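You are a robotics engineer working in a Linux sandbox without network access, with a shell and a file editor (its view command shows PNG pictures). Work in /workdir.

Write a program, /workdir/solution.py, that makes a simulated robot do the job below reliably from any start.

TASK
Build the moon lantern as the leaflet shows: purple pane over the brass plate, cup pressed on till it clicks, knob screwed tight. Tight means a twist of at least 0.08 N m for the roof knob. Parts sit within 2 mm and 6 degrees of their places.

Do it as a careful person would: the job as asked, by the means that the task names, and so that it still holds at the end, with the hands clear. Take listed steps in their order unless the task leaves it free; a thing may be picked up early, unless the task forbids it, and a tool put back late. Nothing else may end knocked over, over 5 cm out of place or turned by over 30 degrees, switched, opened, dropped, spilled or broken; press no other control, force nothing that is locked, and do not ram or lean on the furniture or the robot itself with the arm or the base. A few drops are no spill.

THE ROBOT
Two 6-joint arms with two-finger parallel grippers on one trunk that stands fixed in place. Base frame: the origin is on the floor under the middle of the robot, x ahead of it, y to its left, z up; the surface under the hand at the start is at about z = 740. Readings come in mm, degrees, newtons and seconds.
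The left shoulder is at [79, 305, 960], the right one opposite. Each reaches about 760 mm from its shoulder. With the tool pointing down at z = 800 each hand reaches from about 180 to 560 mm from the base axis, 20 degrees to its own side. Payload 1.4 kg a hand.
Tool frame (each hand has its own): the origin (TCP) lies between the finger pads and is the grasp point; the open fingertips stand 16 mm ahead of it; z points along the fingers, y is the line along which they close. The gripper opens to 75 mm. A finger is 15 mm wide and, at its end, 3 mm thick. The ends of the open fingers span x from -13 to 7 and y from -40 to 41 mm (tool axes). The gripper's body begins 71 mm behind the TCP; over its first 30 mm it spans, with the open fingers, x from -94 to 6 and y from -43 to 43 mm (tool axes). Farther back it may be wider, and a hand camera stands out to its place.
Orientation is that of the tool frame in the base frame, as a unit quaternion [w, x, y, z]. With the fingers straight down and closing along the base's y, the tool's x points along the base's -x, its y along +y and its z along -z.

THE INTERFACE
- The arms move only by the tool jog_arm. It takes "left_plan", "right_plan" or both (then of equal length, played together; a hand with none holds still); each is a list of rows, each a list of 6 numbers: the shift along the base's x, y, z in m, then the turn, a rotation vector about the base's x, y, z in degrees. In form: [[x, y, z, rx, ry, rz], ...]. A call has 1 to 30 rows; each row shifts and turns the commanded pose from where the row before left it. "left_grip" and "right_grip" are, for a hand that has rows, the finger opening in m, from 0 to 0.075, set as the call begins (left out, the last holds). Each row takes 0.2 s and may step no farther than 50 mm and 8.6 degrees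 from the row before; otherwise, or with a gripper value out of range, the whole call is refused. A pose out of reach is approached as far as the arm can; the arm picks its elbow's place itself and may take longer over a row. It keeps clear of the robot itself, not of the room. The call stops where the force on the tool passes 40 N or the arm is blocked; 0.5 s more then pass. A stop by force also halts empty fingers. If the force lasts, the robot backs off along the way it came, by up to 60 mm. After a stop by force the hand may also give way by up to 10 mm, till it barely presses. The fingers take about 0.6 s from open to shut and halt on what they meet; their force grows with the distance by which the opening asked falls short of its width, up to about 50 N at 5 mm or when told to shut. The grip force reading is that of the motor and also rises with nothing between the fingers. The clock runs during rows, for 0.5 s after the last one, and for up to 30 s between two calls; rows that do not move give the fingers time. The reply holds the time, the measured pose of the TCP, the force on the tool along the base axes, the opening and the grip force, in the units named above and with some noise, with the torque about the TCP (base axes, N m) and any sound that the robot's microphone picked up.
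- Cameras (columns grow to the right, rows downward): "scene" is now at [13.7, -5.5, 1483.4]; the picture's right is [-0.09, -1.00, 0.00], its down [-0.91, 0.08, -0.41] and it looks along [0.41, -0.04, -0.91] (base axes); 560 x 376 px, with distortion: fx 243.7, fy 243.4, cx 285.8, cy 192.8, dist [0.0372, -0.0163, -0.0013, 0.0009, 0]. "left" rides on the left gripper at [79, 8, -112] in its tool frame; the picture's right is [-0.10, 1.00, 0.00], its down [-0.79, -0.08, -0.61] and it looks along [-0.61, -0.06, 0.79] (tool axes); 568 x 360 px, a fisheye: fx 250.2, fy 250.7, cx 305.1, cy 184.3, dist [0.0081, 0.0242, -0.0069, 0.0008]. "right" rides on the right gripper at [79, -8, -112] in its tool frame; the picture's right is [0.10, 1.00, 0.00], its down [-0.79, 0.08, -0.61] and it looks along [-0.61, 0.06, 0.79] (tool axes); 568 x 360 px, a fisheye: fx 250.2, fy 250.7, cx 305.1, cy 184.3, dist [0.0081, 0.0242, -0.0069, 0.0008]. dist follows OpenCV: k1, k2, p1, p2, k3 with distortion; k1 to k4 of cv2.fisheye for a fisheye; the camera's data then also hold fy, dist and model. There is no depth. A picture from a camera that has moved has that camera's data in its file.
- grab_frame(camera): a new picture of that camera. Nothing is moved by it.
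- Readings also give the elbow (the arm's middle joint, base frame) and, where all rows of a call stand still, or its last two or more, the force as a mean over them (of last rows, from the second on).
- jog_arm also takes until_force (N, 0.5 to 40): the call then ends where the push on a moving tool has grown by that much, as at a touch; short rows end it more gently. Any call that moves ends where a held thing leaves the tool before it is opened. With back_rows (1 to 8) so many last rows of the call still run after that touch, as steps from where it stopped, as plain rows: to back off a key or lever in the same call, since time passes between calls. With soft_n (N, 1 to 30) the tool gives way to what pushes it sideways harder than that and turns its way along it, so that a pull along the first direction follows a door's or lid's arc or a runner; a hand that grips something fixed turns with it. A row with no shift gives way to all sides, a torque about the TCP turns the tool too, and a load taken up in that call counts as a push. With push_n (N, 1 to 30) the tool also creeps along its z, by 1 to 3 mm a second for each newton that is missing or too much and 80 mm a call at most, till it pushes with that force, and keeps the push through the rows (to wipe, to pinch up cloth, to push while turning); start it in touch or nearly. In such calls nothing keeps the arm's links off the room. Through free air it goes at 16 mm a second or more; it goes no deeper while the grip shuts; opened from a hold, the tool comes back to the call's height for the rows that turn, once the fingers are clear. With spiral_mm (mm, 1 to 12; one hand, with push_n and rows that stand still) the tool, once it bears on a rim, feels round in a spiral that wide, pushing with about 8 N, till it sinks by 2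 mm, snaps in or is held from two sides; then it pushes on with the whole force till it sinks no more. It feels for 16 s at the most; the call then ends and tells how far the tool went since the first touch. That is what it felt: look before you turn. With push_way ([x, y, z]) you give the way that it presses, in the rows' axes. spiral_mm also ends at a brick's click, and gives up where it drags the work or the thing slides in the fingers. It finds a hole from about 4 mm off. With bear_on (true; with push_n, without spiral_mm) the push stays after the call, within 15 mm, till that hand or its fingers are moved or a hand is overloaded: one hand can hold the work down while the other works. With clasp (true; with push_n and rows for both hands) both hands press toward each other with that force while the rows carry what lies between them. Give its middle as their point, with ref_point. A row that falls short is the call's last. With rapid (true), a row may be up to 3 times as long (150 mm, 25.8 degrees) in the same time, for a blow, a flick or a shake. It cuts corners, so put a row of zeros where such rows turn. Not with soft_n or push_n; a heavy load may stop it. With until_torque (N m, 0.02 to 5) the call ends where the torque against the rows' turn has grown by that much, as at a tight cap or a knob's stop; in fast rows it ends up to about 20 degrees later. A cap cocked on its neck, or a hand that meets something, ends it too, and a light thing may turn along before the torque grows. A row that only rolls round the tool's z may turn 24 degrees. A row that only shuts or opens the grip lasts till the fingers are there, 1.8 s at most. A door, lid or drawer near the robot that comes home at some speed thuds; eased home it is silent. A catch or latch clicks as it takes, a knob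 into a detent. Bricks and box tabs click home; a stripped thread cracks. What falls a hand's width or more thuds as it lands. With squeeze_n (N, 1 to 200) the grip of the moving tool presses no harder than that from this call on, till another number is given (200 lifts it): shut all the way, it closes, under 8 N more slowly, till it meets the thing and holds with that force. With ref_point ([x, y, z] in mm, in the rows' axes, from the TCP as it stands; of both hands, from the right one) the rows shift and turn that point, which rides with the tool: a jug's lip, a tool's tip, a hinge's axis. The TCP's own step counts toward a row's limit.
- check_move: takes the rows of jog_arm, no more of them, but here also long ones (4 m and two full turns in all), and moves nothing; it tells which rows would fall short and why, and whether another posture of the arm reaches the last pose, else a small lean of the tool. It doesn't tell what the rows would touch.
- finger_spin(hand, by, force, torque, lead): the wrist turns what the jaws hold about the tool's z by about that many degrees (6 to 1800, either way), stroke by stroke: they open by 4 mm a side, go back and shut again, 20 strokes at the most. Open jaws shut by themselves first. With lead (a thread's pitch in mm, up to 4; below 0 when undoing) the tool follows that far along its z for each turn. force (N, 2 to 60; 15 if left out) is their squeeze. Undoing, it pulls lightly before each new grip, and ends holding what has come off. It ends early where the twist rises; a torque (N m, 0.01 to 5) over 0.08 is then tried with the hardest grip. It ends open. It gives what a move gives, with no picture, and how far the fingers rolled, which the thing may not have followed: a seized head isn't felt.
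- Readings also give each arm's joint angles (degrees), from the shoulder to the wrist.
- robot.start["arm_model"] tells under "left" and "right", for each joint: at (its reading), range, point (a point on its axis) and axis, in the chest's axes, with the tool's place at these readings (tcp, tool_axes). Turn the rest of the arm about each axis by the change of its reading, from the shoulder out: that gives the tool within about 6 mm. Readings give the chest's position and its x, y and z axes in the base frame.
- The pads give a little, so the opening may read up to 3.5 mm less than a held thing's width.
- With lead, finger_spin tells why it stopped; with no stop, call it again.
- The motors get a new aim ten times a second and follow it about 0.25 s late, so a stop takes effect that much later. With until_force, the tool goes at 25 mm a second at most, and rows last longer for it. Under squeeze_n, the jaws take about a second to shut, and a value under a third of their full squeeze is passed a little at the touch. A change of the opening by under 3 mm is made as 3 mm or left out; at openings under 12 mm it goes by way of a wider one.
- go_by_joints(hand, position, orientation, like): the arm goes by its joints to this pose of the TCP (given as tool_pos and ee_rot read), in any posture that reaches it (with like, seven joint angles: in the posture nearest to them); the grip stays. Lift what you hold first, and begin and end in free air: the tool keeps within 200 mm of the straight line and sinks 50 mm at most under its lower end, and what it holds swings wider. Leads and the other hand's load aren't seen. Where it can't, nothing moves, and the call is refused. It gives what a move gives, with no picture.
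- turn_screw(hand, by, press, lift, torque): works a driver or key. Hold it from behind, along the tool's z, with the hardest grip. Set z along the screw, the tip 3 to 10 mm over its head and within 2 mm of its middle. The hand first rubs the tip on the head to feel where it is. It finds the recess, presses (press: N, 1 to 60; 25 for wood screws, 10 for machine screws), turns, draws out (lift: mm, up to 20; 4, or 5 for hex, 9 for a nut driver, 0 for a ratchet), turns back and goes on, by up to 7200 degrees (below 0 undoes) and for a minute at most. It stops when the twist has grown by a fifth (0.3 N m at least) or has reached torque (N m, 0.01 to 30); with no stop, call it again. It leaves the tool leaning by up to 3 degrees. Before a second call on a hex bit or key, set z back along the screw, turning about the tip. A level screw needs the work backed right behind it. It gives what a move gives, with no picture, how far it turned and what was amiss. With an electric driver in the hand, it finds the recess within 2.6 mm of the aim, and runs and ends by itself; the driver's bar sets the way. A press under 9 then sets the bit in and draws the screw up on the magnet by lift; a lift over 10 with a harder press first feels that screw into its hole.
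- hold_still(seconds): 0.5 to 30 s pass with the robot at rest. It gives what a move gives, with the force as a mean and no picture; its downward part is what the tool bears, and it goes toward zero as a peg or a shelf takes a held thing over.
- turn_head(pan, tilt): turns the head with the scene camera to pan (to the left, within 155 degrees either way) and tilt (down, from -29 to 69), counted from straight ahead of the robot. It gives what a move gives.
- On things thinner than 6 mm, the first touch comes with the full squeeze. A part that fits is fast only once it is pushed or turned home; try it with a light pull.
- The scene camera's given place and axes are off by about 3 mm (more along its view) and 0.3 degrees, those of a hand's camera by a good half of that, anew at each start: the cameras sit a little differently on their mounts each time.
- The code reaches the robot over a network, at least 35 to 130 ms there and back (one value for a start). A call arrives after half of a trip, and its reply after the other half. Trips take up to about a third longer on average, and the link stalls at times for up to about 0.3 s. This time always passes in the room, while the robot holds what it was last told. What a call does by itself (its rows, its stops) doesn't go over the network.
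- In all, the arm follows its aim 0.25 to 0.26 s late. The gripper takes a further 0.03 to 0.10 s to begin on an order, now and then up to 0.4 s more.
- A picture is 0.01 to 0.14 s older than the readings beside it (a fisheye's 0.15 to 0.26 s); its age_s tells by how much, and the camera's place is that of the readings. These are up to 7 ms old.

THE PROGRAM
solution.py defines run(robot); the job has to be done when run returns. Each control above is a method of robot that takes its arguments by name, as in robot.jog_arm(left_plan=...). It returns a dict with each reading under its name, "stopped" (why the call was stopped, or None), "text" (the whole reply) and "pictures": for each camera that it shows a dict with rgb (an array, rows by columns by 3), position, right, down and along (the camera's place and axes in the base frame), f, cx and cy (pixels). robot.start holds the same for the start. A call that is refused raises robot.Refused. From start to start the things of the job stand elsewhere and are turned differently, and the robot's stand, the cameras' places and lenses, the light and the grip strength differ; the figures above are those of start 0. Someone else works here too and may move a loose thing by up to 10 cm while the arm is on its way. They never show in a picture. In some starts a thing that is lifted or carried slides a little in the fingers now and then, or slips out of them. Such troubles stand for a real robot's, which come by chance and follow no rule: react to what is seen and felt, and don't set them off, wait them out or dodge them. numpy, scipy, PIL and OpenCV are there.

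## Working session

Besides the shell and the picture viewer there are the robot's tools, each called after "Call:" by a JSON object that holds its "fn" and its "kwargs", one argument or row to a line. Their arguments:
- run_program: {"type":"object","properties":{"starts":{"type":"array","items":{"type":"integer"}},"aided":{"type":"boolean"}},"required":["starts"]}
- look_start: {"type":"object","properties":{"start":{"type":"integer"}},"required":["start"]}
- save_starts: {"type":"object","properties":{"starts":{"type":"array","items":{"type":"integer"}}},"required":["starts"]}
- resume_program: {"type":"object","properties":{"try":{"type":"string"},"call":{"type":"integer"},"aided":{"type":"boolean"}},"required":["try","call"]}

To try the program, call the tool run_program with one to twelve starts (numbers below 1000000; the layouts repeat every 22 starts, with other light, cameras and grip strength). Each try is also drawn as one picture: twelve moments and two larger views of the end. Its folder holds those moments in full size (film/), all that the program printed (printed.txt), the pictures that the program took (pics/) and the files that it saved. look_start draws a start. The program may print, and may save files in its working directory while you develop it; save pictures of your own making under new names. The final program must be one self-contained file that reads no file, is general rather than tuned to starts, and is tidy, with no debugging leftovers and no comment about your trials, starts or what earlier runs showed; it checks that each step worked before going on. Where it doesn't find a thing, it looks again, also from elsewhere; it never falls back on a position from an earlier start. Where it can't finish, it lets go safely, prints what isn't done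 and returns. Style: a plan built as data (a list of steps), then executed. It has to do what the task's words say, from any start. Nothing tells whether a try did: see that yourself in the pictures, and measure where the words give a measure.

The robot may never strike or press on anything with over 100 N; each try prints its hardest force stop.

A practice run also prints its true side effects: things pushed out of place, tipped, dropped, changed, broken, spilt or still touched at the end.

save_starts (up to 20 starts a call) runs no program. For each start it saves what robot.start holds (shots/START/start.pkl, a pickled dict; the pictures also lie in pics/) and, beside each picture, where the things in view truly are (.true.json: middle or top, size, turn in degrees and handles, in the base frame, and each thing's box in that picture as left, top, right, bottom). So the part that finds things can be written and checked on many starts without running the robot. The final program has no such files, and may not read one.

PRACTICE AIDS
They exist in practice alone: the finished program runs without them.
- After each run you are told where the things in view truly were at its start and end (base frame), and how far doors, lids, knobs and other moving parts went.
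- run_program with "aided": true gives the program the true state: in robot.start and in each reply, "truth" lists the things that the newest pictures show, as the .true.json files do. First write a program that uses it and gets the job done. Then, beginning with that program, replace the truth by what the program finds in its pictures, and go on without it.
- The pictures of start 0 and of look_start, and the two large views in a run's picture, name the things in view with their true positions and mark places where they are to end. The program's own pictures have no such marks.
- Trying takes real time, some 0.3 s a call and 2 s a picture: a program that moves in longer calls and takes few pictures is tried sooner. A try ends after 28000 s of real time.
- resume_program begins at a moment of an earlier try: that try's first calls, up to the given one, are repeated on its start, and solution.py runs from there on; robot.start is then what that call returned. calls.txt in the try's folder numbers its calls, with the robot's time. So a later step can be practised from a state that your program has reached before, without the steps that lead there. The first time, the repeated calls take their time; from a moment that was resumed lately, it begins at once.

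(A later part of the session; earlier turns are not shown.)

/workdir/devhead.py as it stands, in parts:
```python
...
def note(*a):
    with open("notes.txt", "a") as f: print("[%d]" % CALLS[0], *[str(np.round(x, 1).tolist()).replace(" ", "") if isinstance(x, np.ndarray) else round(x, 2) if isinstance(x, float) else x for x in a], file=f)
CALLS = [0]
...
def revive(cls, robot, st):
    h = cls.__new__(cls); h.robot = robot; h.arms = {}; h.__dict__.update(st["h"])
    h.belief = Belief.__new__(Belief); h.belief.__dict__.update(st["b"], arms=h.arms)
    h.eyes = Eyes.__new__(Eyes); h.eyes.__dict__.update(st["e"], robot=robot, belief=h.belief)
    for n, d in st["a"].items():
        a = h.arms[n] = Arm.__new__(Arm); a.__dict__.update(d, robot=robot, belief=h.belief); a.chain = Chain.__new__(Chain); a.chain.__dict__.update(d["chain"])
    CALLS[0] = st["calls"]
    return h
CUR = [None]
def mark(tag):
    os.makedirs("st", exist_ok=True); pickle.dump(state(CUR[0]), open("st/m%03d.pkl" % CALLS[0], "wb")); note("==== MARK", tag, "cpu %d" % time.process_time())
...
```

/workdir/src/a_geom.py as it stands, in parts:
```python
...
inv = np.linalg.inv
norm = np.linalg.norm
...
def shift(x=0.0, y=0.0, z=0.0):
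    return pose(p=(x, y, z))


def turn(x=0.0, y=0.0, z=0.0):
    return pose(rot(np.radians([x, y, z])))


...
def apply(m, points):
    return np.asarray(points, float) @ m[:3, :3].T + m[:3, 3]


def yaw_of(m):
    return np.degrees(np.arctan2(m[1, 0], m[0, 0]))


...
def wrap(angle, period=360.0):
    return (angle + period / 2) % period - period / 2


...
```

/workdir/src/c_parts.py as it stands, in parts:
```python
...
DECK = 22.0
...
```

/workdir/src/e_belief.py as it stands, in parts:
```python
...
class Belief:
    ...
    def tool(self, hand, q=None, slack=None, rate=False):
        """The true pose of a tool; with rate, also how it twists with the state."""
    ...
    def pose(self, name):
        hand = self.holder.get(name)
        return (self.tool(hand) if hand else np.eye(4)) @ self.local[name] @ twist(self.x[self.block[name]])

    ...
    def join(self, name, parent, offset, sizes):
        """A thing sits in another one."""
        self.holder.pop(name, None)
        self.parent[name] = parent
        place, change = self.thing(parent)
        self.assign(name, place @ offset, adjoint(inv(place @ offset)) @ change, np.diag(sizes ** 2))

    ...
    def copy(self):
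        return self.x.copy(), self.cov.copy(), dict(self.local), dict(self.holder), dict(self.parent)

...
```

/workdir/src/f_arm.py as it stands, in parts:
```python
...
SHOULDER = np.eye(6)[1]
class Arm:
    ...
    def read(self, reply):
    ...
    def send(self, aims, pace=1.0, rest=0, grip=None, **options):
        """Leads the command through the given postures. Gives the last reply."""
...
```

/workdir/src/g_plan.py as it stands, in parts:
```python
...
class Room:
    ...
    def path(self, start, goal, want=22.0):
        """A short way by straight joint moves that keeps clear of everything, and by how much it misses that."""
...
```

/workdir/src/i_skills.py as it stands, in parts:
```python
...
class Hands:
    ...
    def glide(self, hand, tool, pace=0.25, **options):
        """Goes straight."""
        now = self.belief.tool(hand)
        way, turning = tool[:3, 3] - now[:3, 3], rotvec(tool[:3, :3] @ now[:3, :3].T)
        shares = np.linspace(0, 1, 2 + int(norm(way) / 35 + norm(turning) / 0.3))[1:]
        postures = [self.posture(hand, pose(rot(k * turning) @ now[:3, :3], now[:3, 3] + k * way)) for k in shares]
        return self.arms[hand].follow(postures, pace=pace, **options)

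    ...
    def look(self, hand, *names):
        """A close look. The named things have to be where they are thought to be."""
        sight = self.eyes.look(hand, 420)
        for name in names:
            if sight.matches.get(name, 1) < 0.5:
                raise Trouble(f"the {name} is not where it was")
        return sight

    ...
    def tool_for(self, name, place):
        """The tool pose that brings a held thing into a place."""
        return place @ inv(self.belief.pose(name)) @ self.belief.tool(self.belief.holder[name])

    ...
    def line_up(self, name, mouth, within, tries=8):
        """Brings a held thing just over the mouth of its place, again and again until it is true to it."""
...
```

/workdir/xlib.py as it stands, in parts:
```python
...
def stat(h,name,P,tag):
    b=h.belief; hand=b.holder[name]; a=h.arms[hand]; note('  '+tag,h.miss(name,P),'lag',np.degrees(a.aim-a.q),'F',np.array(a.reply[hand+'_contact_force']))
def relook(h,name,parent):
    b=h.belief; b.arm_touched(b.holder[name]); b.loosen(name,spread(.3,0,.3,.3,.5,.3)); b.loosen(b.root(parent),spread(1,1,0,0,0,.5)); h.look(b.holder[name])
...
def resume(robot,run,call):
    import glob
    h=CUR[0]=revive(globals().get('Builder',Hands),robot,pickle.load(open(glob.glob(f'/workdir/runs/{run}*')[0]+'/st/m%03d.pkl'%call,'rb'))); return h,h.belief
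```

```bash
cd /workdir && cat devhead.py xlib.py x3.py x4.py dev.py show.py mk.py jl.py
```

```text
# ---- dev
import pickle, time
LOG = []
def note(*a):
    with open("notes.txt", "a") as f: print("[%d]" % CALLS[0], *[str(np.round(x, 1).tolist()).replace(" ", "") if isinstance(x, np.ndarray) else round(x, 2) if isinstance(x, float) else x for x in a], file=f)
CALLS = [0]
class Rec:
    def __init__(s, r): s.r = r; s.start = r.start; s.Refused = r.Refused
    def __getattr__(s, n):
        def call(**kw):
            r = getattr(s.r, n)(**kw); CALLS[0] += 1
            LOG.append((CALLS[0], n, kw, {k: v for k, v in r.items() if k != "pictures"}))
            odd = [l for l in r["text"].split("\n") if not l.startswith(("left_", "right_", "chest", "head pan", "time_s", "left joints", "right joints", "stops so far"))]
            if odd and n != "grab_frame": note("   >>", n, odd)
            return r
        return call
def state(h):
    b = h.belief
    return dict(b={k: v for k, v in b.__dict__.items() if k != "arms"}, e={k: v for k, v in h.eyes.__dict__.items() if k not in ("robot", "belief")},
                a={n: {k: (v.__dict__ if k == "chain" else v) for k, v in a.__dict__.items() if k not in ("robot", "belief", "reply")} for n, a in h.arms.items()},
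                h={k: v for k, v in h.__dict__.items() if k not in ("robot", "arms", "belief", "eyes")}, calls=CALLS[0])
def revive(cls, robot, st):
    h = cls.__new__(cls); h.robot = robot; h.arms = {}; h.__dict__.update(st["h"])
    h.belief = Belief.__new__(Belief); h.belief.__dict__.update(st["b"], arms=h.arms)
    h.eyes = Eyes.__new__(Eyes); h.eyes.__dict__.update(st["e"], robot=robot, belief=h.belief)
    for n, d in st["a"].items():
        a = h.arms[n] = Arm.__new__(Arm); a.__dict__.update(d, robot=robot, belief=h.belief); a.chain = Chain.__new__(Chain); a.chain.__dict__.update(d["chain"])
    CALLS[0] = st["calls"]
    return h
CUR = [None]
def mark(tag):
    os.makedirs("st", exist_ok=True); pickle.dump(state(CUR[0]), open("st/m%03d.pkl" % CALLS[0], "wb")); note("==== MARK", tag, "cpu %d" % time.process_time())
_sight = Eyes.sight
def _s(self, camera):
    st = pickle.dumps(state(CUR[0])) if CUR[0] else None
    s = _sight(self, camera); p = s.picture
    if st:
        os.makedirs("st", exist_ok=True)
        pickle.dump((st, camera, dict(rgb=p.rgb, f=p.focal[0], fy=p.focal[1], cx=p.centre[0], cy=p.centre[1], dist=p.lens, model="fisheye" if p.fisheye else "", right=p.told[:3, 0], down=p.told[:3, 1], along=p.told[:3, 2], position=p.told[:3, 3])), open("st/p%03d.pkl" % CALLS[0], "wb"))
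    return s
Eyes.sight = _s
_look = Eyes.look
def _l(self, *a, **k):
    s = _look(self, *a, **k); low = " ".join("%s %.2f" % (n, v) for n, v in s.matches.items() if v < 0.62)
    if low: note("     low:", low)
    return s
Eyes.look = _l
import traceback
def run(robot):
    try: main(Rec(robot))
    except Exception: note(traceback.format_exc()); print(traceback.format_exc()[-600:])
    finally: pickle.dump(LOG,open('log.pkl','wb'))
def survey(h):
    for hand in HANDS: h.park(hand)
    h.robot.turn_head(pan=0,tilt=62); s=h.eyes.sight('scene'); h.eyes.map_table(s)
    for n in RESTS: h.eyes.discover(s,n)
    for hand,side in zip(HANDS,(1,-1)):
        for tool in (shift(330,side*380,970)@turn(z=side*15)@turn(y=175),shift(360,side*110,960)@turn(z=-side*25)@turn(y=168)):
            h.travel(hand,tool,want=40); h.eyes.look(hand)
    mark('survey')
def fetch(h,name,parent,offsets,hands=HANDS):
    b=h.belief; g=GRIPS[kind(name)]; offsets=np.array(offsets)
    cost,hand,grasp,k=best_transfer(b,name,b.pose(parent)@offsets,g.entry,hands=hands); note('plan',name,cost,hand,k,'lean',180-tilt_of(grasp),grasp[:3,3])
    h.pick(name,hand,grasp); h.lift(name,g.lift); off=offsets[k]
    h.travel(hand,h.tool_for(name,shift(z=g.entry+22)@b.pose(parent)@off)); h.look(hand); note('  hover',h.miss(name,b.pose(parent)@off))
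    return hand,off
def down(h,name,parent,off,heights,**kw):
    b=h.belief; hand=b.holder[name]; a=h.arms[hand]
    for z in heights:
        h.glide(hand,h.tool_for(name,shift(z=z)@b.pose(parent)@off),free=False,**kw); pre=h.miss(name,b.pose(parent)@off)
        b.loosen(name,spread(.5,0,.5,.3,.7,.3)); b.loosen(b.root(parent),spread(1,1,0,0,0,.5)); h.look(hand)
        note('  down',z,pre,h.miss(name,b.pose(parent)@off),'lag',np.degrees(a.aim-a.q),'F',np.array(a.reply[hand+'_contact_force']))
SPIN=[turn(z=a) for a in ROUND]
def stat(h,name,P,tag):
    b=h.belief; hand=b.holder[name]; a=h.arms[hand]; note('  '+tag,h.miss(name,P),'lag',np.degrees(a.aim-a.q),'F',np.array(a.reply[hand+'_contact_force']))
def relook(h,name,parent):
    b=h.belief; b.arm_touched(b.holder[name]); b.loosen(name,spread(.3,0,.3,.3,.5,.3)); b.loosen(b.root(parent),spread(1,1,0,0,0,.5)); h.look(b.holder[name])
def put_in(h,name,parent,off,within,forces,tries=4,bias=np.eye(4)):
    b=h.belief; hand=b.holder[name]; a=h.arms[hand]; g=GRIPS[kind(name)]; P=lambda:b.pose(parent)@off; M=lambda:shift(z=g.entry)@P()
    for t in range(tries):
        h.line_up(name,lambda:M()@bias,within); c=h.crossing(name,M())[0]; d=h.dip(name,M(),6); stat(h,name,M(),'DIP %s -> %.1f'%(c.round(1).tolist(),d))
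        if d>3: break
        relook(h,name,parent); stat(h,name,M(),'seen')
    else: raise Trouble('no entry')
    z=g.entry-6
    while z>4:
        z=max(z-25,0); h.glide(hand,h.tool_for(name,shift(z=z)@P()),free=False,pace=.12); stat(h,name,P(),'down %d'%z)
    for f in forces:
        r=a.press(f,P()[:3,3]); stat(h,name,P(),'press %d'%f)
        if 'snap' in r['text']: break
    relook(h,name,parent); stat(h,name,P(),'seen')
    h.let_go(name,parent,off); note('  after',untwist(inv(P())@b.pose(name))*[1,1,1,57,57,57]); mark(name+' done')
def truth(h,*words):
    t=h.robot.grab_frame(camera='scene').get('truth',[]); note('TRUTH',[(x['name'],x['centre'],x['yaw'],x['tilt']) for x in t if any(w in x['name'] for w in words)])

def resume(robot,run,call):
    import glob
    h=CUR[0]=revive(globals().get('Builder',Hands),robot,pickle.load(open(glob.glob(f'/workdir/runs/{run}*')[0]+'/st/m%03d.pkl'%call,'rb'))); return h,h.belief
exec(open('/workdir/xlib.py').read())
def main(robot):
    h,b=resume(robot,'011',43)
    for hand in HANDS: b.sizes[b.block[hand,'jitter']]=np.radians(ARM_ERRORS['jitter'])
    hand,off=fetch(h,'candle','cup',[shift(z=3)@s for s in SPIN]); put_in(h,'candle','cup',off,1.2,[4]); truth(h,'candle','base')
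    free=[0,1,2,3]
    for n,k in zip(POSTS,(3,2,1,0)):
        c=[best_transfer(b,n,(b.pose('base')@SOCKETS[k])[None],12)[0] for k in range(4)]; note(n,np.array(c))
    for n in POSTS[::-1]:
        hand,off=fetch(h,n,'base',[SOCKETS[k] for k in free]); free=[k for k in free if not np.allclose(SOCKETS[k],off)]; put_in(h,n,'base',off,1.5,[5,10])
    truth(h,'grooved','base')
exec(open('/workdir/xlib.py').read())
def main(robot):
    h,b=resume(robot,'012',195); b.join('candle','cup',shift(z=9),PLAY['candle'])
    for n in ('purple','orange','yellow','teal'):
        hand,off=fetch(h,n,'base',[QUARTERS[PANES.index(n)]@shift(0,-45,DECK)@turn(z=a) for a in (0,180)]); mark('hover'); put_in(h,n,'base',off,1.0,[4])
    truth(h,'pane','base','grooved')
import glob,pickle,sys,time,io,contextlib,json
for f in sorted(glob.glob('/workdir/src/*.py')): exec(compile(open(f).read(),f,'exec'))
_l0,_s0=Eyes.look,Eyes.sight
exec(open('/workdir/devhead.py').read()); Eyes.look,Eyes.sight=_l0,_s0
def note(*a): print(*[np.round(x,1).tolist() if isinstance(x,np.ndarray) else round(x,2) if isinstance(x,float) else x for x in a])
np.set_printoptions(precision=2,suppress=True,linewidth=220)
def save(n,im): cv2.imwrite('/workdir/v/'+n+'.png',np.ascontiguousarray(im[...,::-1]))
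def rundir(r): return glob.glob(f'/workdir/runs/{r}*')[0]
def true_poses(truth):
    out={}; posts=[]; panes=[]
    for t in truth:
        n=t['name']; x,y,z=t['centre']; Y=turn(z=t['yaw'])
        if n=='roof knob': out['knob']=shift(x,y,z)@Y@turn(y=t['tilt'])@shift(z=-17.5)
        elif n=='grooved post': posts.append(shift(x,y,z-49)@Y)
        elif n=='lantern pane': panes.append(shift(x,y,z)@Y@turn(x=1)@shift(z=-49))
        elif n.split()[0] in('lantern','battery','candle','pane','post'): out[{'lantern base':'base','battery candle':'candle','lantern crown':'crown','lantern roof':'roof','candle cup':'cup','pane holder':'pane rack','post holder':'post rack'}[n]]=shift(x,y,t['foot_top_z'][0])@Y
    if len(posts)==4: out.update({f'post {i+1}':p for i,p in enumerate(posts)})
    if len(panes)==4: out.update(zip(('purple','orange','teal','yellow'),panes))
    return out
def q2R(q): return Rotation.from_quat([q[1],q[2],q[3],q[0]]).as_matrix()
def overlay(sight,names=None,s=2,matches={}):
    p=sight.picture; b=sight.belief; im=cv2.resize((255*(p.rgb/255.)**.75).astype(np.uint8),None,fx=s,fy=s,interpolation=cv2.INTER_CUBIC); back=inv(b.camera(p.camera)[0])
    for n,o in sight.outlines(names or list(b.local)).items():
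        u=(p.project(apply(back@b.pose(n),o.points))+.5)*s-.5
        for q,r in zip(u,o.rim): cv2.circle(im,tuple(np.round(q*16).astype(int)),10,(255,0,255) if r else (0,255,255),-1,cv2.LINE_AA,4)
        if n in matches: cv2.putText(im,'%.2f'%matches[n],tuple(u[u[:,1].argmin()].astype(int)),0,.5,(255,255,0) if matches[n]>.6 else (255,0,0),1,cv2.LINE_AA)
    return im
class Still:
    def __init__(s,cam,data): s.r={'pictures':{cam:data}}
    def grab_frame(s,camera): return s.r
def snap(r,call,cls=None):
    st,cam,data=pickle.load(open(rundir(r)+'/st/p%03d.pkl'%int(call),'rb')); return revive(cls or globals().get('Builder',Hands),Still(cam,data),pickle.loads(st)),cam
def marked(r,call): return revive(globals().get('Builder',Hands),None,pickle.load(open(rundir(r)+'/st/m%03d.pkl'%int(call),'rb')))
# show.py run scale call[:x0,y0,x1,y1] ...   (refits from the saved state; call prefixed with r = raw)
from dev import *
sc=float(sys.argv[2]); ims=[]
for a in sys.argv[3:]:
    run=sys.argv[1]
    if '/' in a: run,a=a.split('/')
    c,_,box=a.partition(':'); h,cam=snap(run,c.lstrip('r'))
    if c[0]=='r': im=cv2.resize((255*(h.eyes.sight(cam).picture.rgb/255.)**.75).astype(np.uint8),None,fx=sc,fy=sc,interpolation=cv2.INTER_CUBIC)
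    else: S=h.eyes.look(cam,420 if cam!='scene' else 1e4); im=overlay(S,s=sc,matches=S.matches)
    x0,y0,x1,y1=(int(float(v)*sc) for v in (box.split(',') if box else (0,0,560,360))); im=np.ascontiguousarray(im[y0:y1,x0:x1]); cv2.putText(im,a.split(':')[0],(3,15),0,.6,(0,255,0),2); ims.append(im)
H,W=max(i.shape[0] for i in ims),max(i.shape[1] for i in ims); ims=[np.pad(i,((0,H-i.shape[0]),(0,W-i.shape[1]),(0,0))) for i in ims]
n=max(1,min(len(ims),1600//W))
while len(ims)%n: ims.append(ims[0]*0)
save('a',np.vstack([np.hstack(ims[i:i+n]) for i in range(0,len(ims),n)]))
import glob,sys,re
src=''.join(open(f).read() for f in sorted(glob.glob('/workdir/src/*.py')))
if sys.argv[1]=='final': out=re.sub(r'.*#D\n','',src)
else: out=src+open('/workdir/devhead.py').read()+open(sys.argv[1]).read()
compile(out,'solution.py','exec'); open('/workdir/solution.py','w').write(out); print(len(out.split('\n')),'lines')
# joint log: jl.py run hand first last
from dev import *
L=pickle.load(open(rundir(sys.argv[1])+'/log.pkl','rb')); hand=sys.argv[2]; st=pickle.load(open('shots/0/start.pkl','rb')); ch=Chain(st,hand)
cmd=ch.tool(ch.joints(st[hand+'_joint angles'])); q0=None
for n,f,kw,r in L:
    if f!='jog_arm' or hand+'_plan' not in kw: continue
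    c0=ch.solve(cmd)[0]
    for row in kw[hand+'_plan']: cmd=pose(rot(np.radians(row[3:]))@cmd[:3,:3],cmd[:3,3]+1000*np.array(row[:3]))
    q=ch.joints(r[hand+'_joint angles']); c=ch.solve(cmd)[0]
    if int(sys.argv[3])<=n<=int(sys.argv[4]): print(n,len(kw[hand+'_plan']),'dcmd',np.degrees(c-c0).round(1),'dq',np.degrees(q-q0).round(1),'lag',np.degrees(c-q).round(1))
    q0=q
```

```bash
cd /workdir && cat runs/013_start0/notes.txt | cut -c1-200 && ls runs/013_start0 runs/013_start0/st
```

```text
[195] plan purple 2.05 right 1 lean 10.0 [0.0,0.0,82.0]
[195] travel left [130.0,560.0,1000.0] 1 0
[196] travel right [377.0,-386.0,884.0] 1 0
[198] pick purple [4.3,-2.5,2.8]
[202]   at [-0.1,1.0,-0.2]
[204]   width 3.1
[206] travel right [430.0,-71.0,966.0] 3 0
[209]      low: cup 0.40
[209]   hover [[2.0,0.2,122.0],[2.0,0.5,122.7]]
[209] ==== MARK hover cpu 3
[210]   line [[-6.5,4.1],[-7.1,4.6]] 8.16
[211]      low: post 1 0.60 cup 0.44
[211]    seen [[-7.2,2.9],[-7.8,3.5]] 7.39
[212]   line [[1.1,1.3],[1.1,1.4]] -0.59
[213]   line [[-0.9,2.1],[-1.2,2.4]] 2.66
[214]   line [[-0.8,2.2],[-1.2,2.5]] 8.81
[215]   line [[0.3,1.5],[0.1,1.7]] 2.77
[216]   line [[1.6,0.9],[1.4,1.1]] 2.39
[217]   line [[-1.2,2.2],[-1.7,2.6]] 8.61
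[218]   line [[0.7,0.9],[0.3,1.2]] 6.25
[219]     dip [[0.2,0.8,4.5],[0.2,0.9,3.6]]
[220]     dip [[1.5,0.1,-0.1],[1.5,0.2,-0.3]]
[221]     dip [[2.0,0.0,-0.8],[2.0,0.1,-0.8]]
[221]   DIP [[0.7, 0.9], [0.3, 1.2]] -> 0.8 [[2.0,0.0,-0.8],[2.0,0.1,-0.8]] lag [0.0,3.0,-0.4,0.2,0.1,0.0] F [-6.4,-3.2,2.9]
[222]      low: cup 0.37
[222]   seen [[1.0,-1.0,-0.2],[1.0,-0.9,-0.5]] lag [0.0,3.0,-0.4,0.2,0.1,0.0] F [-6.4,-3.2,2.9]
[223]   line [[1.0,0.3],[0.8,0.5]] 3.91
[224]      low: cup 0.39
[224]    seen [[1.2,0.8],[0.9,0.9]] 3.44
[225]   line [[-1.3,2.0],[-1.8,2.4]] 7.68
[226]   line [[0.4,1.0],[0.1,1.2]] 4.1
[227]   line [[-0.5,1.7],[-0.8,2.0]] 5.35
[228]   line [[0.0,1.1],[-0.3,1.4]] 4.79
[229]   line [[-0.2,1.9],[-0.6,2.2]] 7.0
[230]   line [[-0.4,1.5],[-0.8,1.8]] 6.95
[231]   line [[0.1,1.5],[-0.3,1.8]] 6.76
[232]     dip [[-0.2,1.6,6.4],[-0.2,1.6,5.0]]
[233]     dip [[0.8,0.8,1.6],[0.8,0.8,1.0]]
[234]     dip [[1.7,0.5,-0.7],[1.7,0.5,-1.0]]
[234]   DIP [[0.1, 1.5], [-0.3, 1.8]] -> 0.8 [[1.7,0.5,-0.7],[1.7,0.5,-1.0]] lag [0.0,3.0,-0.6,0.2,0.1,-0.1] F [-2.7,-1.5,3.5]
[235]      low: cup 0.32
[235]   seen [[1.3,-0.0,-0.6],[1.3,-0.0,-1.0]] lag [0.0,3.0,-0.6,0.2,0.1,-0.1] F [-2.7,-1.5,3.5]
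[236]   line [[1.3,0.4],[1.1,0.5]] 3.92
[237]      low: cup 0.40
[237]    seen [[1.4,0.6],[1.1,0.7]] 3.97
[238]   line [[-1.2,1.5],[-1.7,1.8]] 7.25
[239]   line [[-0.3,1.2],[-0.7,1.5]] 6.85
[240]   line [[-0.1,1.4],[-0.5,1.7]] 6.89
[241]   line [[0.0,1.1],[-0.4,1.4]] 6.47
[242]   line [[0.1,1.8],[-0.3,2.0]] 6.81
[243]   line [[-0.1,1.6],[-0.4,1.9]] 5.92
[244]   line [[1.1,1.0],[0.8,1.2]] 4.71
[245]     dip [[1.3,0.7,-0.1],[1.3,0.8,-0.5]]
[246]     dip [[1.4,0.7,-0.5],[1.4,0.7,-0.9]]
[247]     dip [[1.6,0.6,-1.1],[1.6,0.6,-1.4]]
[247]   DIP [[1.1, 1.0], [0.8, 1.2]] -> 1.2 [[1.6,0.6,-1.1],[1.6,0.6,-1.4]] lag [-0.0,2.7,-0.2,0.1,0.0,-0.1] F [-1.0,-0.1,5.8]
[248]      low: post 2 0.60 cup 0.31
[248]   seen [[1.1,0.7,-0.5],[1.1,1.0,-0.9]] lag [-0.0,2.7,-0.2,0.1,0.0,-0.1] F [-1.0,-0.1,5.8]
[249]   line [[-1.4,2.5],[-1.6,2.8]] 2.53
[250]      low: cup 0.37
[250]    seen [[0.5,1.5],[0.3,1.7]] 2.23
[251]   line [[0.8,1.4],[0.6,1.5]] 1.46
[252]   line [[0.8,1.7],[0.6,1.8]] 2.23
[253]   line [[0.2,1.7],[-0.0,1.8]] 2.73
[254]   line [[0.3,1.7],[0.0,1.8]] 3.09
[255]   line [[0.3,1.6],[0.1,1.9]] 3.86
[256]   line [[0.3,1.4],[-0.0,1.7]] 4.51
[257]   line [[-0.6,2.4],[-1.0,2.8]] 6.24
[258]     dip [[-1.4,2.9,6.6],[-1.5,3.0,5.1]]
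[259]     dip [[-0.7,2.3,2.4],[-0.7,2.4,1.5]]
[260]     dip [[0.5,1.6,-0.2],[0.5,1.7,-0.7]]
[260]   DIP [[-0.6, 2.4], [-1.0, 2.8]] -> 0.4 [[0.5,1.6,-0.2],[0.5,1.7,-0.7]] lag [-0.0,2.8,-0.6,0.1,0.1,-0.1] F [-3.0,-0.6,2.4]
[261]      low: base 0.61 cup 0.35
[261]   seen [[-0.3,0.8,-0.5],[-0.3,1.3,-1.0]] lag [-0.0,2.8,-0.6,0.1,0.1,-0.1] F [-3.0,-0.6,2.4]
[261] Traceback (most recent call last):
  File "<string>", line 3, in run
  File "solution.py", line 1490, in main
    hand,off=fetch(h,n,'base',[QUARTERS[PANES.index(n)]@shift(0,-45,DECK)@turn(z=a) for a in (0,180)]); mark('hover'); put_in(h,n,'base',off,1.0,[4])
                                                                                                                       ~~~~~~^^^^^^^^^^^^^^^^^^^^^^^^
  File "<string>", line 37, in put_in
<run_path>.Trouble: no entry

runs/013_start0:
calls.txt
film
film.png
log.pkl
notes.txt
pics
printed.txt
solution.py
st

runs/013_start0/st:
m209.pkl
p198.pkl
p201.pkl
p203.pkl
p206.pkl
p209.pkl
p211.pkl
p222.pkl
p224.pkl
p235.pkl
p237.pkl
p248.pkl
p250.pkl
p261.pkl
```

```bash
cd /workdir && python show.py 013 3 235:150,60,420,300 r235:150,60,420,300 && tail -30 runs/013_start0/printed.txt
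```

```text
Traceback (most recent call last):
  File "<string>", line 3, in run
  File "solution.py", line 1490, in main
    hand,off=fetch(h,n,'base',[QUARTERS[PANES.index(n)]@shift(0,-45,DECK)@turn(z=a) for a in (0,180)]); mark('hover'); put_in(h,n,'base',off,1.0,[4])
                                                                                                                       ~~~~~~^^^^^^^^^^^^^^^^^^^^^^^^
  File "<string>", line 37, in put_in
<run_path>.Trouble: no entry
```

View /workdir/v/a.png

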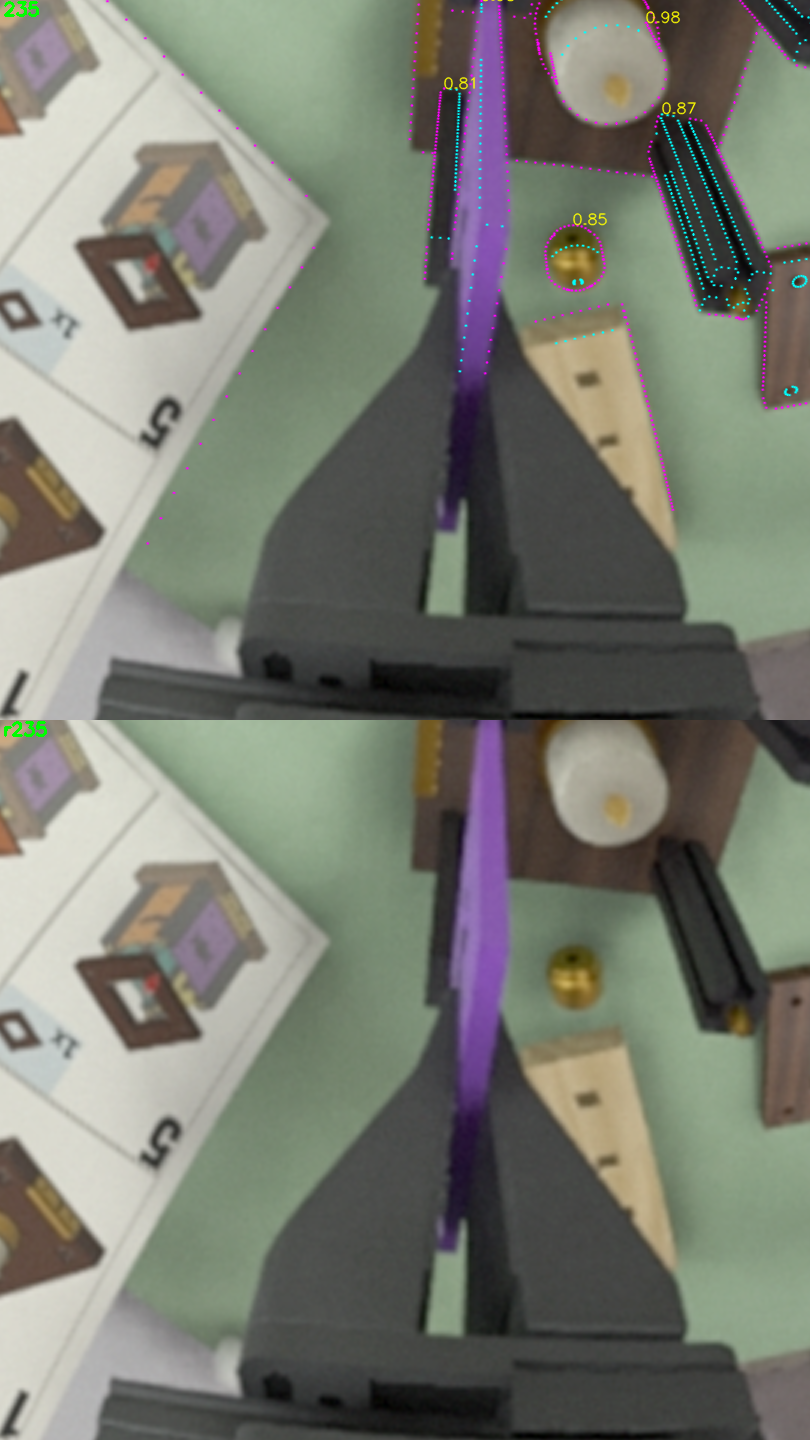

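```bash
cd /workdir && python - <<'E'
import pickle
L=pickle.load(open('runs/013_start0/log.pkl','rb'))
print(L[-1][3].keys())
for n,f,kw,r in L:
    if n in (209,219,220,221,222,233,234,235,245,246,247,248,259,260,261):
        print(n,f,[(t['name'][:8],t['centre'],t['yaw'],t['tilt']) for t in r.get('truth',[]) if t['name'] in('grooved post','lantern base') or t['name']=='lantern pane' and t['centre'][2]>850])
print([t for t in L[-1][3]['truth'] if 'post' in t['name'] or 'pane' in t['name']][:3])
E
```

```text
dict_keys(['stopped', 'text', 'taken', 'truth'])
209 grab_frame [('lantern ', [391.0, -50.0, 754.0], 65.0, 0), ('grooved ', [450.0, -29.0, 811.0], 155.0, 0), ('grooved ', [412.0, -110.0, 811.0], 65.0, 0), ('grooved ', [369.0, 10.0, 811.0], -115.0, 0), ('grooved ', [331.0, -72.0, 811.0], -25.0, 0), ('lantern ', [433.0, -72.0, 933.0], 65.0, 2)]
219 jog_arm [('lantern ', [391.0, -50.0, 754.0], 65.0, 0), ('grooved ', [451.0, -29.0, 811.0], 155.0, 0), ('grooved ', [412.0, -110.0, 811.0], 65.0, 0), ('grooved ', [369.0, 10.0, 811.0], -115.0, 0), ('grooved ', [331.0, -72.0, 811.0], -25.0, 0), ('lantern ', [431.0, -70.0, 915.0], 65.0, 0)]
220 jog_arm [('lantern ', [391.0, -50.0, 754.0], 65.0, 0), ('grooved ', [451.0, -29.0, 811.0], 155.0, 0), ('grooved ', [412.0, -110.0, 811.0], 65.0, 0), ('grooved ', [369.0, 10.0, 811.0], -115.0, 0), ('grooved ', [331.0, -72.0, 811.0], -25.0, 0), ('lantern ', [430.0, -71.0, 911.0], 65.0, 1)]
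221 jog_arm [('lantern ', [391.0, -50.0, 754.0], 65.0, 0), ('grooved ', [451.0, -29.0, 811.0], 155.0, 0), ('grooved ', [412.0, -110.0, 811.0], 65.0, 0), ('grooved ', [369.0, 10.0, 811.0], -115.0, 0), ('grooved ', [331.0, -72.0, 811.0], -25.0, 0), ('lantern ', [430.0, -71.0, 911.0], 65.0, 1)]
222 grab_frame [('lantern ', [391.0, -50.0, 754.0], 65.0, 0), ('grooved ', [451.0, -29.0, 811.0], 155.0, 0), ('grooved ', [412.0, -110.0, 811.0], 65.0, 0), ('grooved ', [369.0, 10.0, 811.0], -115.0, 0), ('grooved ', [331.0, -72.0, 811.0], -25.0, 0), ('lantern ', [430.0, -71.0, 911.0], 65.0, 1)]
233 jog_arm [('lantern ', [391.0, -50.0, 754.0], 65.0, 0), ('grooved ', [451.0, -29.0, 811.0], 155.0, 0), ('grooved ', [412.0, -111.0, 811.0], 65.0, 0), ('grooved ', [369.0, 10.0, 811.0], -115.0, 0), ('grooved ', [331.0, -72.0, 811.0], -25.0, 0), ('lantern ', [431.0, -72.0, 912.0], 65.0, 1)]
234 jog_arm [('lantern ', [391.0, -50.0, 754.0], 65.0, 0), ('grooved ', [451.0, -29.0, 811.0], 155.0, 0), ('grooved ', [412.0, -111.0, 811.0], 65.0, 1), ('grooved ', [369.0, 10.0, 811.0], -115.0, 0), ('grooved ', [331.0, -72.0, 811.0], -25.0, 0), ('lantern ', [431.0, -72.0, 911.0], 65.0, 1)]
235 grab_frame [('lantern ', [391.0, -50.0, 754.0], 65.0, 0), ('grooved ', [451.0, -29.0, 811.0], 155.0, 0), ('grooved ', [412.0, -111.0, 811.0], 65.0, 1), ('grooved ', [369.0, 10.0, 811.0], -115.0, 0), ('grooved ', [331.0, -72.0, 811.0], -25.0, 0), ('lantern ', [431.0, -72.0, 911.0], 65.0, 1)]
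245 jog_arm [('lantern ', [391.0, -50.0, 754.0], 65.0, 0), ('grooved ', [451.0, -29.0, 811.0], 155.0, 0), ('grooved ', [412.0, -111.0, 811.0], 65.0, 1), ('grooved ', [369.0, 10.0, 811.0], -115.0, 0), ('grooved ', [331.0, -72.0, 811.0], -25.0, 0), ('lantern ', [431.0, -72.0, 911.0], 65.0, 1)]
246 jog_arm [('lantern ', [391.0, -50.0, 754.0], 65.0, 0), ('grooved ', [451.0, -29.0, 811.0], 155.0, 0), ('grooved ', [412.0, -111.0, 811.0], 65.0, 1), ('grooved ', [369.0, 10.0, 811.0], -115.0, 0), ('grooved ', [331.0, -72.0, 811.0], -25.0, 0), ('lantern ', [431.0, -72.0, 911.0], 65.0, 1)]
247 jog_arm [('lantern ', [391.0, -50.0, 754.0], 65.0, 0), ('grooved ', [451.0, -29.0, 811.0], 155.0, 0), ('grooved ', [412.0, -111.0, 811.0], 65.0, 1), ('grooved ', [369.0, 10.0, 811.0], -115.0, 0), ('grooved ', [331.0, -72.0, 811.0], -25.0, 0), ('lantern ', [431.0, -72.0, 911.0], 65.0, 1)]
248 grab_frame [('lantern ', [391.0, -50.0, 754.0], 65.0, 0), ('grooved ', [451.0, -29.0, 811.0], 155.0, 0), ('grooved ', [412.0, -111.0, 811.0], 65.0, 1), ('grooved ', [369.0, 10.0, 811.0], -115.0, 0), ('grooved ', [331.0, -72.0, 811.0], -25.0, 0), ('lantern ', [431.0, -72.0, 911.0], 65.0, 1)]
259 jog_arm [('lantern ', [390.0, -50.0, 754.0], 65.0, 0), ('grooved ', [451.0, -29.0, 811.0], 155.0, 0), ('grooved ', [412.0, -110.0, 811.0], 65.0, 0), ('grooved ', [369.0, 10.0, 811.0], -115.0, 0), ('grooved ', [331.0, -72.0, 811.0], -25.0, 0), ('lantern ', [433.0, -71.0, 913.0], 65.0, 0)]
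260 jog_arm [('lantern ', [390.0, -50.0, 754.0], 65.0, 0), ('grooved ', [451.0, -29.0, 811.0], 155.0, 0), ('grooved ', [412.0, -110.0, 811.0], 65.0, 0), ('grooved ', [369.0, 10.0, 811.0], -115.0, 0), ('grooved ', [331.0, -72.0, 811.0], -25.0, 0), ('lantern ', [432.0, -72.0, 911.0], 65.0, 1)]
261 grab_frame [('lantern ', [390.0, -50.0, 754.0], 65.0, 0), ('grooved ', [451.0, -29.0, 811.0], 155.0, 0), ('grooved ', [412.0, -110.0, 811.0], 65.0, 0), ('grooved ', [369.0, 10.0, 811.0], -115.0, 0), ('grooved ', [331.0, -72.0, 811.0], -25.0, 0), ('lantern ', [432.0, -72.0, 911.0], 65.0, 1)]
[{'name': 'grooved post', 'centre': [451.0, -29.0, 811.0], 'size': [20.0, 20.0, 122.0], 'yaw': 155.0, 'tilt': 0, 'foot_top_z': [750.0, 872.0]}, {'name': 'grooved post', 'centre': [412.0, -110.0, 811.0], 'size': [20.0, 20.0, 122.0], 'yaw': 65.0, 'tilt': 0, 'foot_top_z': [750.0, 872.0]}, {'name': 'grooved post', 'centre': [369.0, 10.0, 811.0], 'size': [20.0, 20.0, 122.0], 'yaw': -115.0, 'tilt': 0, 'foot_top_z': [750.0, 872.0]}]
```

```bash
cd /workdir && python - <<'E'
s=open('xlib.py').read()
i=s.index('def resume(')
s=s[:i]+'''def resume(robot,run,call):
    import glob
    d=glob.glob(f'/workdir/runs/{run}*')[0]; f=d+'/st/m%03d.pkl'%call
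    st=pickle.load(open(f,'rb')) if os.path.exists(f) else pickle.loads(pickle.load(open(d+'/st/p%03d.pkl'%(call+1),'rb'))[0])
    h=CUR[0]=revive(globals().get('Builder',Hands),robot,st); CALLS[0]=call; return h,h.belief
def tr(reply,*names):
    return ' '.join('%s/%d/%d'%(','.join('%d'%v for v in t['centre']),t['yaw'],t['tilt']) for t in reply.get('truth',[]) if any(n in t['name'] for n in names) and t['centre'][1]>-200)
'''
open('xlib.py','w').write(s)
E
cat > x5.py <<'E'
exec(open('/workdir/xlib.py').read())
def main(robot):
    h,b=resume(robot,'013',221); a=h.arms['right']; n='purple'
    off=min([shift(0,-45,DECK)@turn(z=t) for t in (0,180)],key=lambda o:abs(wrap(yaw_of(b.pose('base')@o)-yaw_of(b.pose(n)))))
    M=lambda:shift(z=100)@b.pose('base')@off
    h.look('right'); stat(h,n,M(),'start')
    r=a.send([],rest=2,push_n=5,spiral_mm=4,push_way=[0,0,-1]); note(r['text']); note(tr(r,'grooved','lantern pane','base')); stat(h,n,M(),'spiral')
    relook(h,n,'base'); stat(h,n,M(),'seen')
E
python mk.py x5.py
```

```text
1494 lines
```

Call:
{"fn": "resume_program", "kwargs": {
  "try": "013_start0",
  "call": 221,
  "aided": true
}}

```text
start 0: the program ran to its end; ended at 436 s after 1 calls; force stops 0; side effects: ml purple is still touched; picture: runs/014_start0/film.png
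truly, at the start (base frame, mm): lantern base middle [391.0, -50.0, 754.0], turned 65.0 degrees; battery candle middle [309.0, 343.0, 771.0], turned -12.0 degrees; grooved post middle [444.0, 329.0, 809.0], turned -91.0 degrees; grooved post middle [444.0, 269.0, 809.0], turned -1.0 degrees; grooved post middle [443.0, 209.0, 809.0], turned -91.0 degrees; grooved post middle [442.0, 149.0, 809.0], turned -1.0 degrees; lantern pane middle [384.0, -394.0, 797.0], turned -105.0 degrees; lantern pane middle [276.0, -365.0, 797.0], turned -105.0 degrees; lantern pane middle [438.0, -409.0, 797.0], turned -105.0 degrees; lantern pane middle [330.0, -380.0, 797.0], turned -105.0 degrees; lantern crown middle [277.0, 168.0, 746.0], turned -95.0 degrees; lantern roof middle [402.0, -220.0, 773.0], turned -86.0 degrees; candle cup middle [250.0, -261.0, 750.0], turned 2.0 degrees; roof knob middle [428.0, 72.0, 754.0], turned 83.0 degrees; pane holder middle [359.0, -388.0, 752.0], turned -105.0 degrees; post holder middle [443.0, 239.0, 750.0], turned -91.0 degrees
truly, at the end (base frame, mm): lantern base middle [391.0, -50.0, 754.0], turned 65.0 degrees; battery candle middle [390.0, -50.0, 802.0], turned 34.0 degrees; grooved post middle [451.0, -29.0, 811.0], turned 155.0 degrees; grooved post middle [412.0, -110.0, 811.0], turned 65.0 degrees; grooved post middle [369.0, 10.0, 811.0], turned -115.0 degrees; grooved post middle [331.0, -72.0, 811.0], turned -25.0 degrees; lantern pane middle [430.0, -71.0, 911.0], turned 65.0 degrees; lantern pane middle [276.0, -365.0, 797.0], turned -105.0 degrees; lantern pane middle [438.0, -409.0, 797.0], turned -105.0 degrees; lantern pane middle [330.0, -380.0, 797.0], turned -105.0 degrees; lantern crown middle [277.0, 168.0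, 746.0], turned -95.0 degrees; lantern roof middle [402.0, -220.0, 773.0], turned -86.0 degrees; candle cup middle [391.0, -50.0, 772.0], turned -38.0 degrees; roof knob middle [428.0, 72.0, 754.0], turned 83.0 degrees; leaflet middle [683.0, -166.0, 873.0], turned -75.0 degrees; post holder middle [443.0, 239.0, 750.0], turned -91.0 degrees
Traceback (most recent call last):
  File "<string>", line 3, in run
  File "solution.py", line 1491, in main
    h.look('right'); stat(h,n,M(),'start')
                     ~~~~^^^^^^^^^^^^^^^^^
  File "<string>", line 28, in stat
AttributeError: 'Arm' object has no attribute 'reply'
```

```bash
cd /workdir && python - <<'E'
s=open('xlib.py').read()
s=s.replace("CALLS[0]=call; return h,h.belief","CALLS[0]=call\n    for a in h.arms.values(): a.reply=robot.start\n    return h,h.belief")
open('xlib.py','w').write(s)
E
python mk.py x5.py
```

```text
1494 lines
```

Call:
{"fn": "resume_program", "kwargs": {
  "try": "013_start0",
  "call": 221,
  "aided": true
}}

```text
start 0: the program ran to its end; ended at 454 s after 3 calls; force stops 0; side effects: ml purple is still touched; picture: runs/015_start0/film.png
truly, at the start (base frame, mm): lantern base middle [391.0, -50.0, 754.0], turned 65.0 degrees; battery candle middle [309.0, 343.0, 771.0], turned -12.0 degrees; grooved post middle [444.0, 329.0, 809.0], turned -91.0 degrees; grooved post middle [444.0, 269.0, 809.0], turned -1.0 degrees; grooved post middle [443.0, 209.0, 809.0], turned -91.0 degrees; grooved post middle [442.0, 149.0, 809.0], turned -1.0 degrees; lantern pane middle [384.0, -394.0, 797.0], turned -105.0 degrees; lantern pane middle [276.0, -365.0, 797.0], turned -105.0 degrees; lantern pane middle [438.0, -409.0, 797.0], turned -105.0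 degrees; lantern pane middle [330.0, -380.0, 797.0], turned -105.0 degrees; lantern crown middle [277.0, 168.0, 746.0], turned -95.0 degrees; lantern roof middle [402.0, -220.0, 773.0], turned -86.0 degrees; candle cup middle [250.0, -261.0, 750.0], turned 2.0 degrees; roof knob middle [428.0, 72.0, 754.0], turned 83.0 degrees; pane holder middle [359.0, -388.0, 752.0], turned -105.0 degrees; post holder middle [443.0, 239.0, 750.0], turned -91.0 degrees
truly, at the end (base frame, mm): lantern base middle [391.0, -50.0, 754.0], turned 65.0 degrees; battery candle middle [390.0, -50.0, 802.0], turned 34.0 degrees; grooved post middle [451.0, -29.0, 811.0], turned 155.0 degrees; grooved post middle [412.0, -110.0, 811.0], turned 65.0 degrees; grooved post middle [369.0, 10.0, 811.0], turned -115.0 degrees; grooved post middle [331.0, -72.0, 811.0], turned -25.0 degrees; lantern pane middle [431.0, -70.0, 910.0], turned 65.0 degrees; lantern pane middle [276.0, -365.0, 797.0], turned -105.0 degrees; lantern crown middle [277.0, 168.0, 746.0], turned -95.0 degrees; lantern roof middle [402.0, -220.0, 773.0], turned -86.0 degrees; candle cup middle [391.0, -50.0, 772.0], turned -38.0 degrees; roof knob middle [428.0, 72.0, 754.0], turned 83.0 degrees; leaflet middle [683.0, -166.0, 873.0], turned -75.0 degrees; post holder middle [443.0, 239.0, 750.0], turned -91.0 degrees; pane holder middle [359.0, -388.0, 752.0], turned -105.0 degrees
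```

```bash
cd /workdir && cat runs/015_start0/notes.txt | cut -c1-400
```

```text
[222]      low: cup 0.35
[222]   start [[0.9,-1.1,-0.4],[0.9,-0.9,-0.6]] lag [0.0,3.0,-0.4,0.2,0.1,0.0] F [-6.0,-3.3,2.8]
[223]    >> jog_arm ['the right tool went since the first touch: [0.9, 2.1, -1.2]']
[223] time_s: 453.5
left_tool_pos: [128.4, 547.3, 1006.8]
left_ee_rot: [-0.003, -0.571, 0.821, -0.007]
left_contact_force: [0.4, 3.2, 0.2]
left_mean force: [1.18, 2.99, 0.68]
left_ft_torque: [0.06, 0.03, 0.04]
left_width: 32.1
left_gripper_force: 0.0
left_joint angles: [-74.1, 7.1, 0.0, 91.1, 82.5, 89.5, -4.3]
left_elbow: [74.0, 351.0, 1221.9]
right_tool_pos: [431.9, -61.8, 940.4]
right_ee_rot: [0.088, -0.539, 0.836, 0.047]
right_contact_force: [-3.0, -1.5, 9.9]
right_mean force: [-1.32, -0.72, 8.41]
right_ft_torque: [-0.39, 0.29, -0.02]
right_width: 3.1
right_gripper_force: 50.1
right_joint angles: [33.6, 38.4, 0.0, 61.2, 70.2, 84.8, -31.5]
right_elbow: [212.8, -197.9, 1167.1]
right joints allow a turn about the tool's z of: [150.0, -80.0]
the right tool went since the first touch: [0.9, 2.1, -1.2]
chest position: [-0.0, -0.0, 960.1]
chest axes: [[1.0, 0.0, 0.0001], [0.0, 1.0, 0.0], [-0.0001, 0.0, 1.0]]
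head pan, tilt: [-0.1, 62.1]
[223] 391,-50,754/65/0 451,-29,811/155/0 412,-110,811/65/0 369,10,811/-115/0 331,-72,811/-25/0 431,-70,910/65/2
[223]   spiral [[-3.1,-1.4,-3.8],[-3.1,-1.2,-3.5]] lag [-0.6,1.7,1.2,-0.6,-0.6,-0.5] F [-3.0,-1.5,9.9]
[224]      low: base 0.54 cup 0.33
[224]   seen [[-0.8,-0.9,-3.2],[-0.8,-1.1,-2.6]] lag [-0.6,1.7,1.2,-0.6,-0.6,-0.5] F [-3.0,-1.5,9.9]
```

```bash
cd /workdir && cat > x5.py <<'E'
exec(open('/workdir/xlib.py').read())
def corners(b,n,M): return apply(inv(M)@b.pose(n),[[-39.5,0,0],[39.5,0,0]])
def stir(h,n,M,amp,step,calls,goal,periods=(16,8,8,8,8,8)):
    b=h.belief; a=h.arms[b.holder[n]]; reach=norm((M[:3,3]-a.chain.origin)[:2]); centre=a.aim.copy(); 
    for j in range(6):
        if amp[j]: centre[j]=a.q[j]
    stuck=0; last=corners(b,n,M)[:,2].min()
    for c in range(calls):
        t=np.arange(1,17)[:,None]; aims=centre+np.radians(amp)*np.sin(2*np.pi*t/np.array(periods))+SHOULDER*step/reach*t/16; centre=centre+SHOULDER*step/reach
        r=a.send(aims); z=corners(b,n,M); note('    stir',z,'lag2 %.1f'%np.degrees(a.aim-a.q)[1],tr(r,'grooved')[:36])
        z=z[:,2].min()
        if z<goal: return True
        stuck=stuck+1 if z<1.5 and last-z<1 else 0; last=z
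        if stuck>=2: return False
def main(robot):
    h,b=resume(robot,'013',209); a=h.arms['right']; n='purple'
    off=min([shift(0,-45,DECK)@turn(z=t) for t in (0,180)],key=lambda o:abs(wrap(yaw_of(b.pose('base')@o)-yaw_of(b.pose(n)))))
    M=lambda:shift(z=100)@b.pose('base')@off
    far=1 if (inv(b.tool('right'))@b.pose(n))[0,0]>0 else -1
    for s,amp in ((far,[0,0,0,0,0,2.5]),(far,[0,0,0,0,0,2.5]),(far,[.75,0,0,0,0,2.5]),(-far,[.75,0,0,0,0,2.5])):
        T=lambda:M()@shift(x=37.5*s)@turn(y=10*s)@shift(x=-39.5*s)
        h.glide('right',h.tool_for(n,shift(z=14)@T()))
        h.line_up(n,T,1.6,3); note('TRIAL',s*far,amp,corners(b,n,M()))
        a.send([a.aim+SHOULDER*0.012])
        ok=stir(h,n,M(),amp,3,8,-3); relook(h,n,'base'); note('  ->',ok,corners(b,n,M())); mark('trial')
        h.glide('right',shift(z=16)@b.tool('right'),free=False)
E
python mk.py x5.py
```

```text
1512 lines
```

Call:
{"fn": "resume_program", "kwargs": {
  "try": "013_start0",
  "call": 209,
  "aided": true
}}

```text
start 0: the program ran to its end; ended at 464 s after 28 calls; force stops 0; side effects: ml purple is still touched; picture: runs/016_start0/film.png
truly, at the start (base frame, mm): lantern base middle [391.0, -50.0, 754.0], turned 65.0 degrees; battery candle middle [309.0, 343.0, 771.0], turned -12.0 degrees; grooved post middle [444.0, 329.0, 809.0], turned -91.0 degrees; grooved post middle [444.0, 269.0, 809.0], turned -1.0 degrees; grooved post middle [443.0, 209.0, 809.0], turned -91.0 degrees; grooved post middle [442.0, 149.0, 809.0], turned -1.0 degrees; lantern pane middle [384.0, -394.0, 797.0], turned -105.0 degrees; lantern pane middle [276.0, -365.0, 797.0], turned -105.0 degrees; lantern pane middle [438.0, -409.0, 797.0], turned -105.0 degrees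; lantern pane middle [330.0, -380.0, 797.0], turned -105.0 degrees; lantern crown middle [277.0, 168.0, 746.0], turned -95.0 degrees; lantern roof middle [402.0, -220.0, 773.0], turned -86.0 degrees; candle cup middle [250.0, -261.0, 750.0], turned 2.0 degrees; roof knob middle [428.0, 72.0, 754.0], turned 83.0 degrees; pane holder middle [359.0, -388.0, 752.0], turned -105.0 degrees; post holder middle [443.0, 239.0, 750.0], turned -91.0 degrees
truly, at the end (base frame, mm): lantern base middle [391.0, -50.0, 754.0], turned 65.0 degrees; battery candle middle [390.0, -50.0, 802.0], turned 34.0 degrees; grooved post middle [450.0, -29.0, 811.0], turned 155.0 degrees; grooved post middle [412.0, -110.0, 811.0], turned 65.0 degrees; grooved post middle [369.0, 10.0, 811.0], turned -115.0 degrees; grooved post middle [331.0, -72.0, 811.0], turned -25.0 degrees; lantern pane middle [429.0, -79.0, 922.0], turned 65.0 degrees; lantern pane middle [276.0, -365.0, 797.0], turned -105.0 degrees; lantern pane middle [438.0, -409.0, 797.0], turned -105.0 degrees; lantern pane middle [330.0, -380.0, 797.0], turned -105.0 degrees; lantern crown middle [277.0, 168.0, 746.0], turned -95.0 degrees; lantern roof middle [402.0, -220.0, 773.0], turned -86.0 degrees; candle cup middle [391.0, -50.0, 772.0], turned -38.0 degrees; roof knob middle [428.0, 72.0, 754.0], turned 83.0 degrees; leaflet middle [683.0, -166.0, 873.0], turned -75.0 degrees; pane holder middle [359.0, -388.0, 752.0], turned -105.0 degrees
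<string>", line 3, in run
  File "solution.py", line 1507, in main
    h.glide('right',h.tool_for(n,shift(z=14)@T()))
    ~~~~~~~^^^^^^^^^^^^^^^^^^^^^^^^^^^^^^^^^^^^^^^
  File "solution.py", line 1321, in glide
    postures = [self.posture(hand, pose(rot(k * turning) @ now[:3, :3], now[:3, 3] + k * way)) for k in shares]
                ~~~~~~~~~~~~^^^^^^^^^^^^^^^^^^^^^^^^^^^^^^^^^^^^^^^^^^^^^^^^^^^^^^^^^^^^^^^^^^
  File "solution.py", line 1296, in posture
    raise Trouble(f"the {hand} hand cannot reach {tool[:3, 3].round()}")
<run_path>.Trouble: the right hand cannot reach [435. -60. 963.]
```

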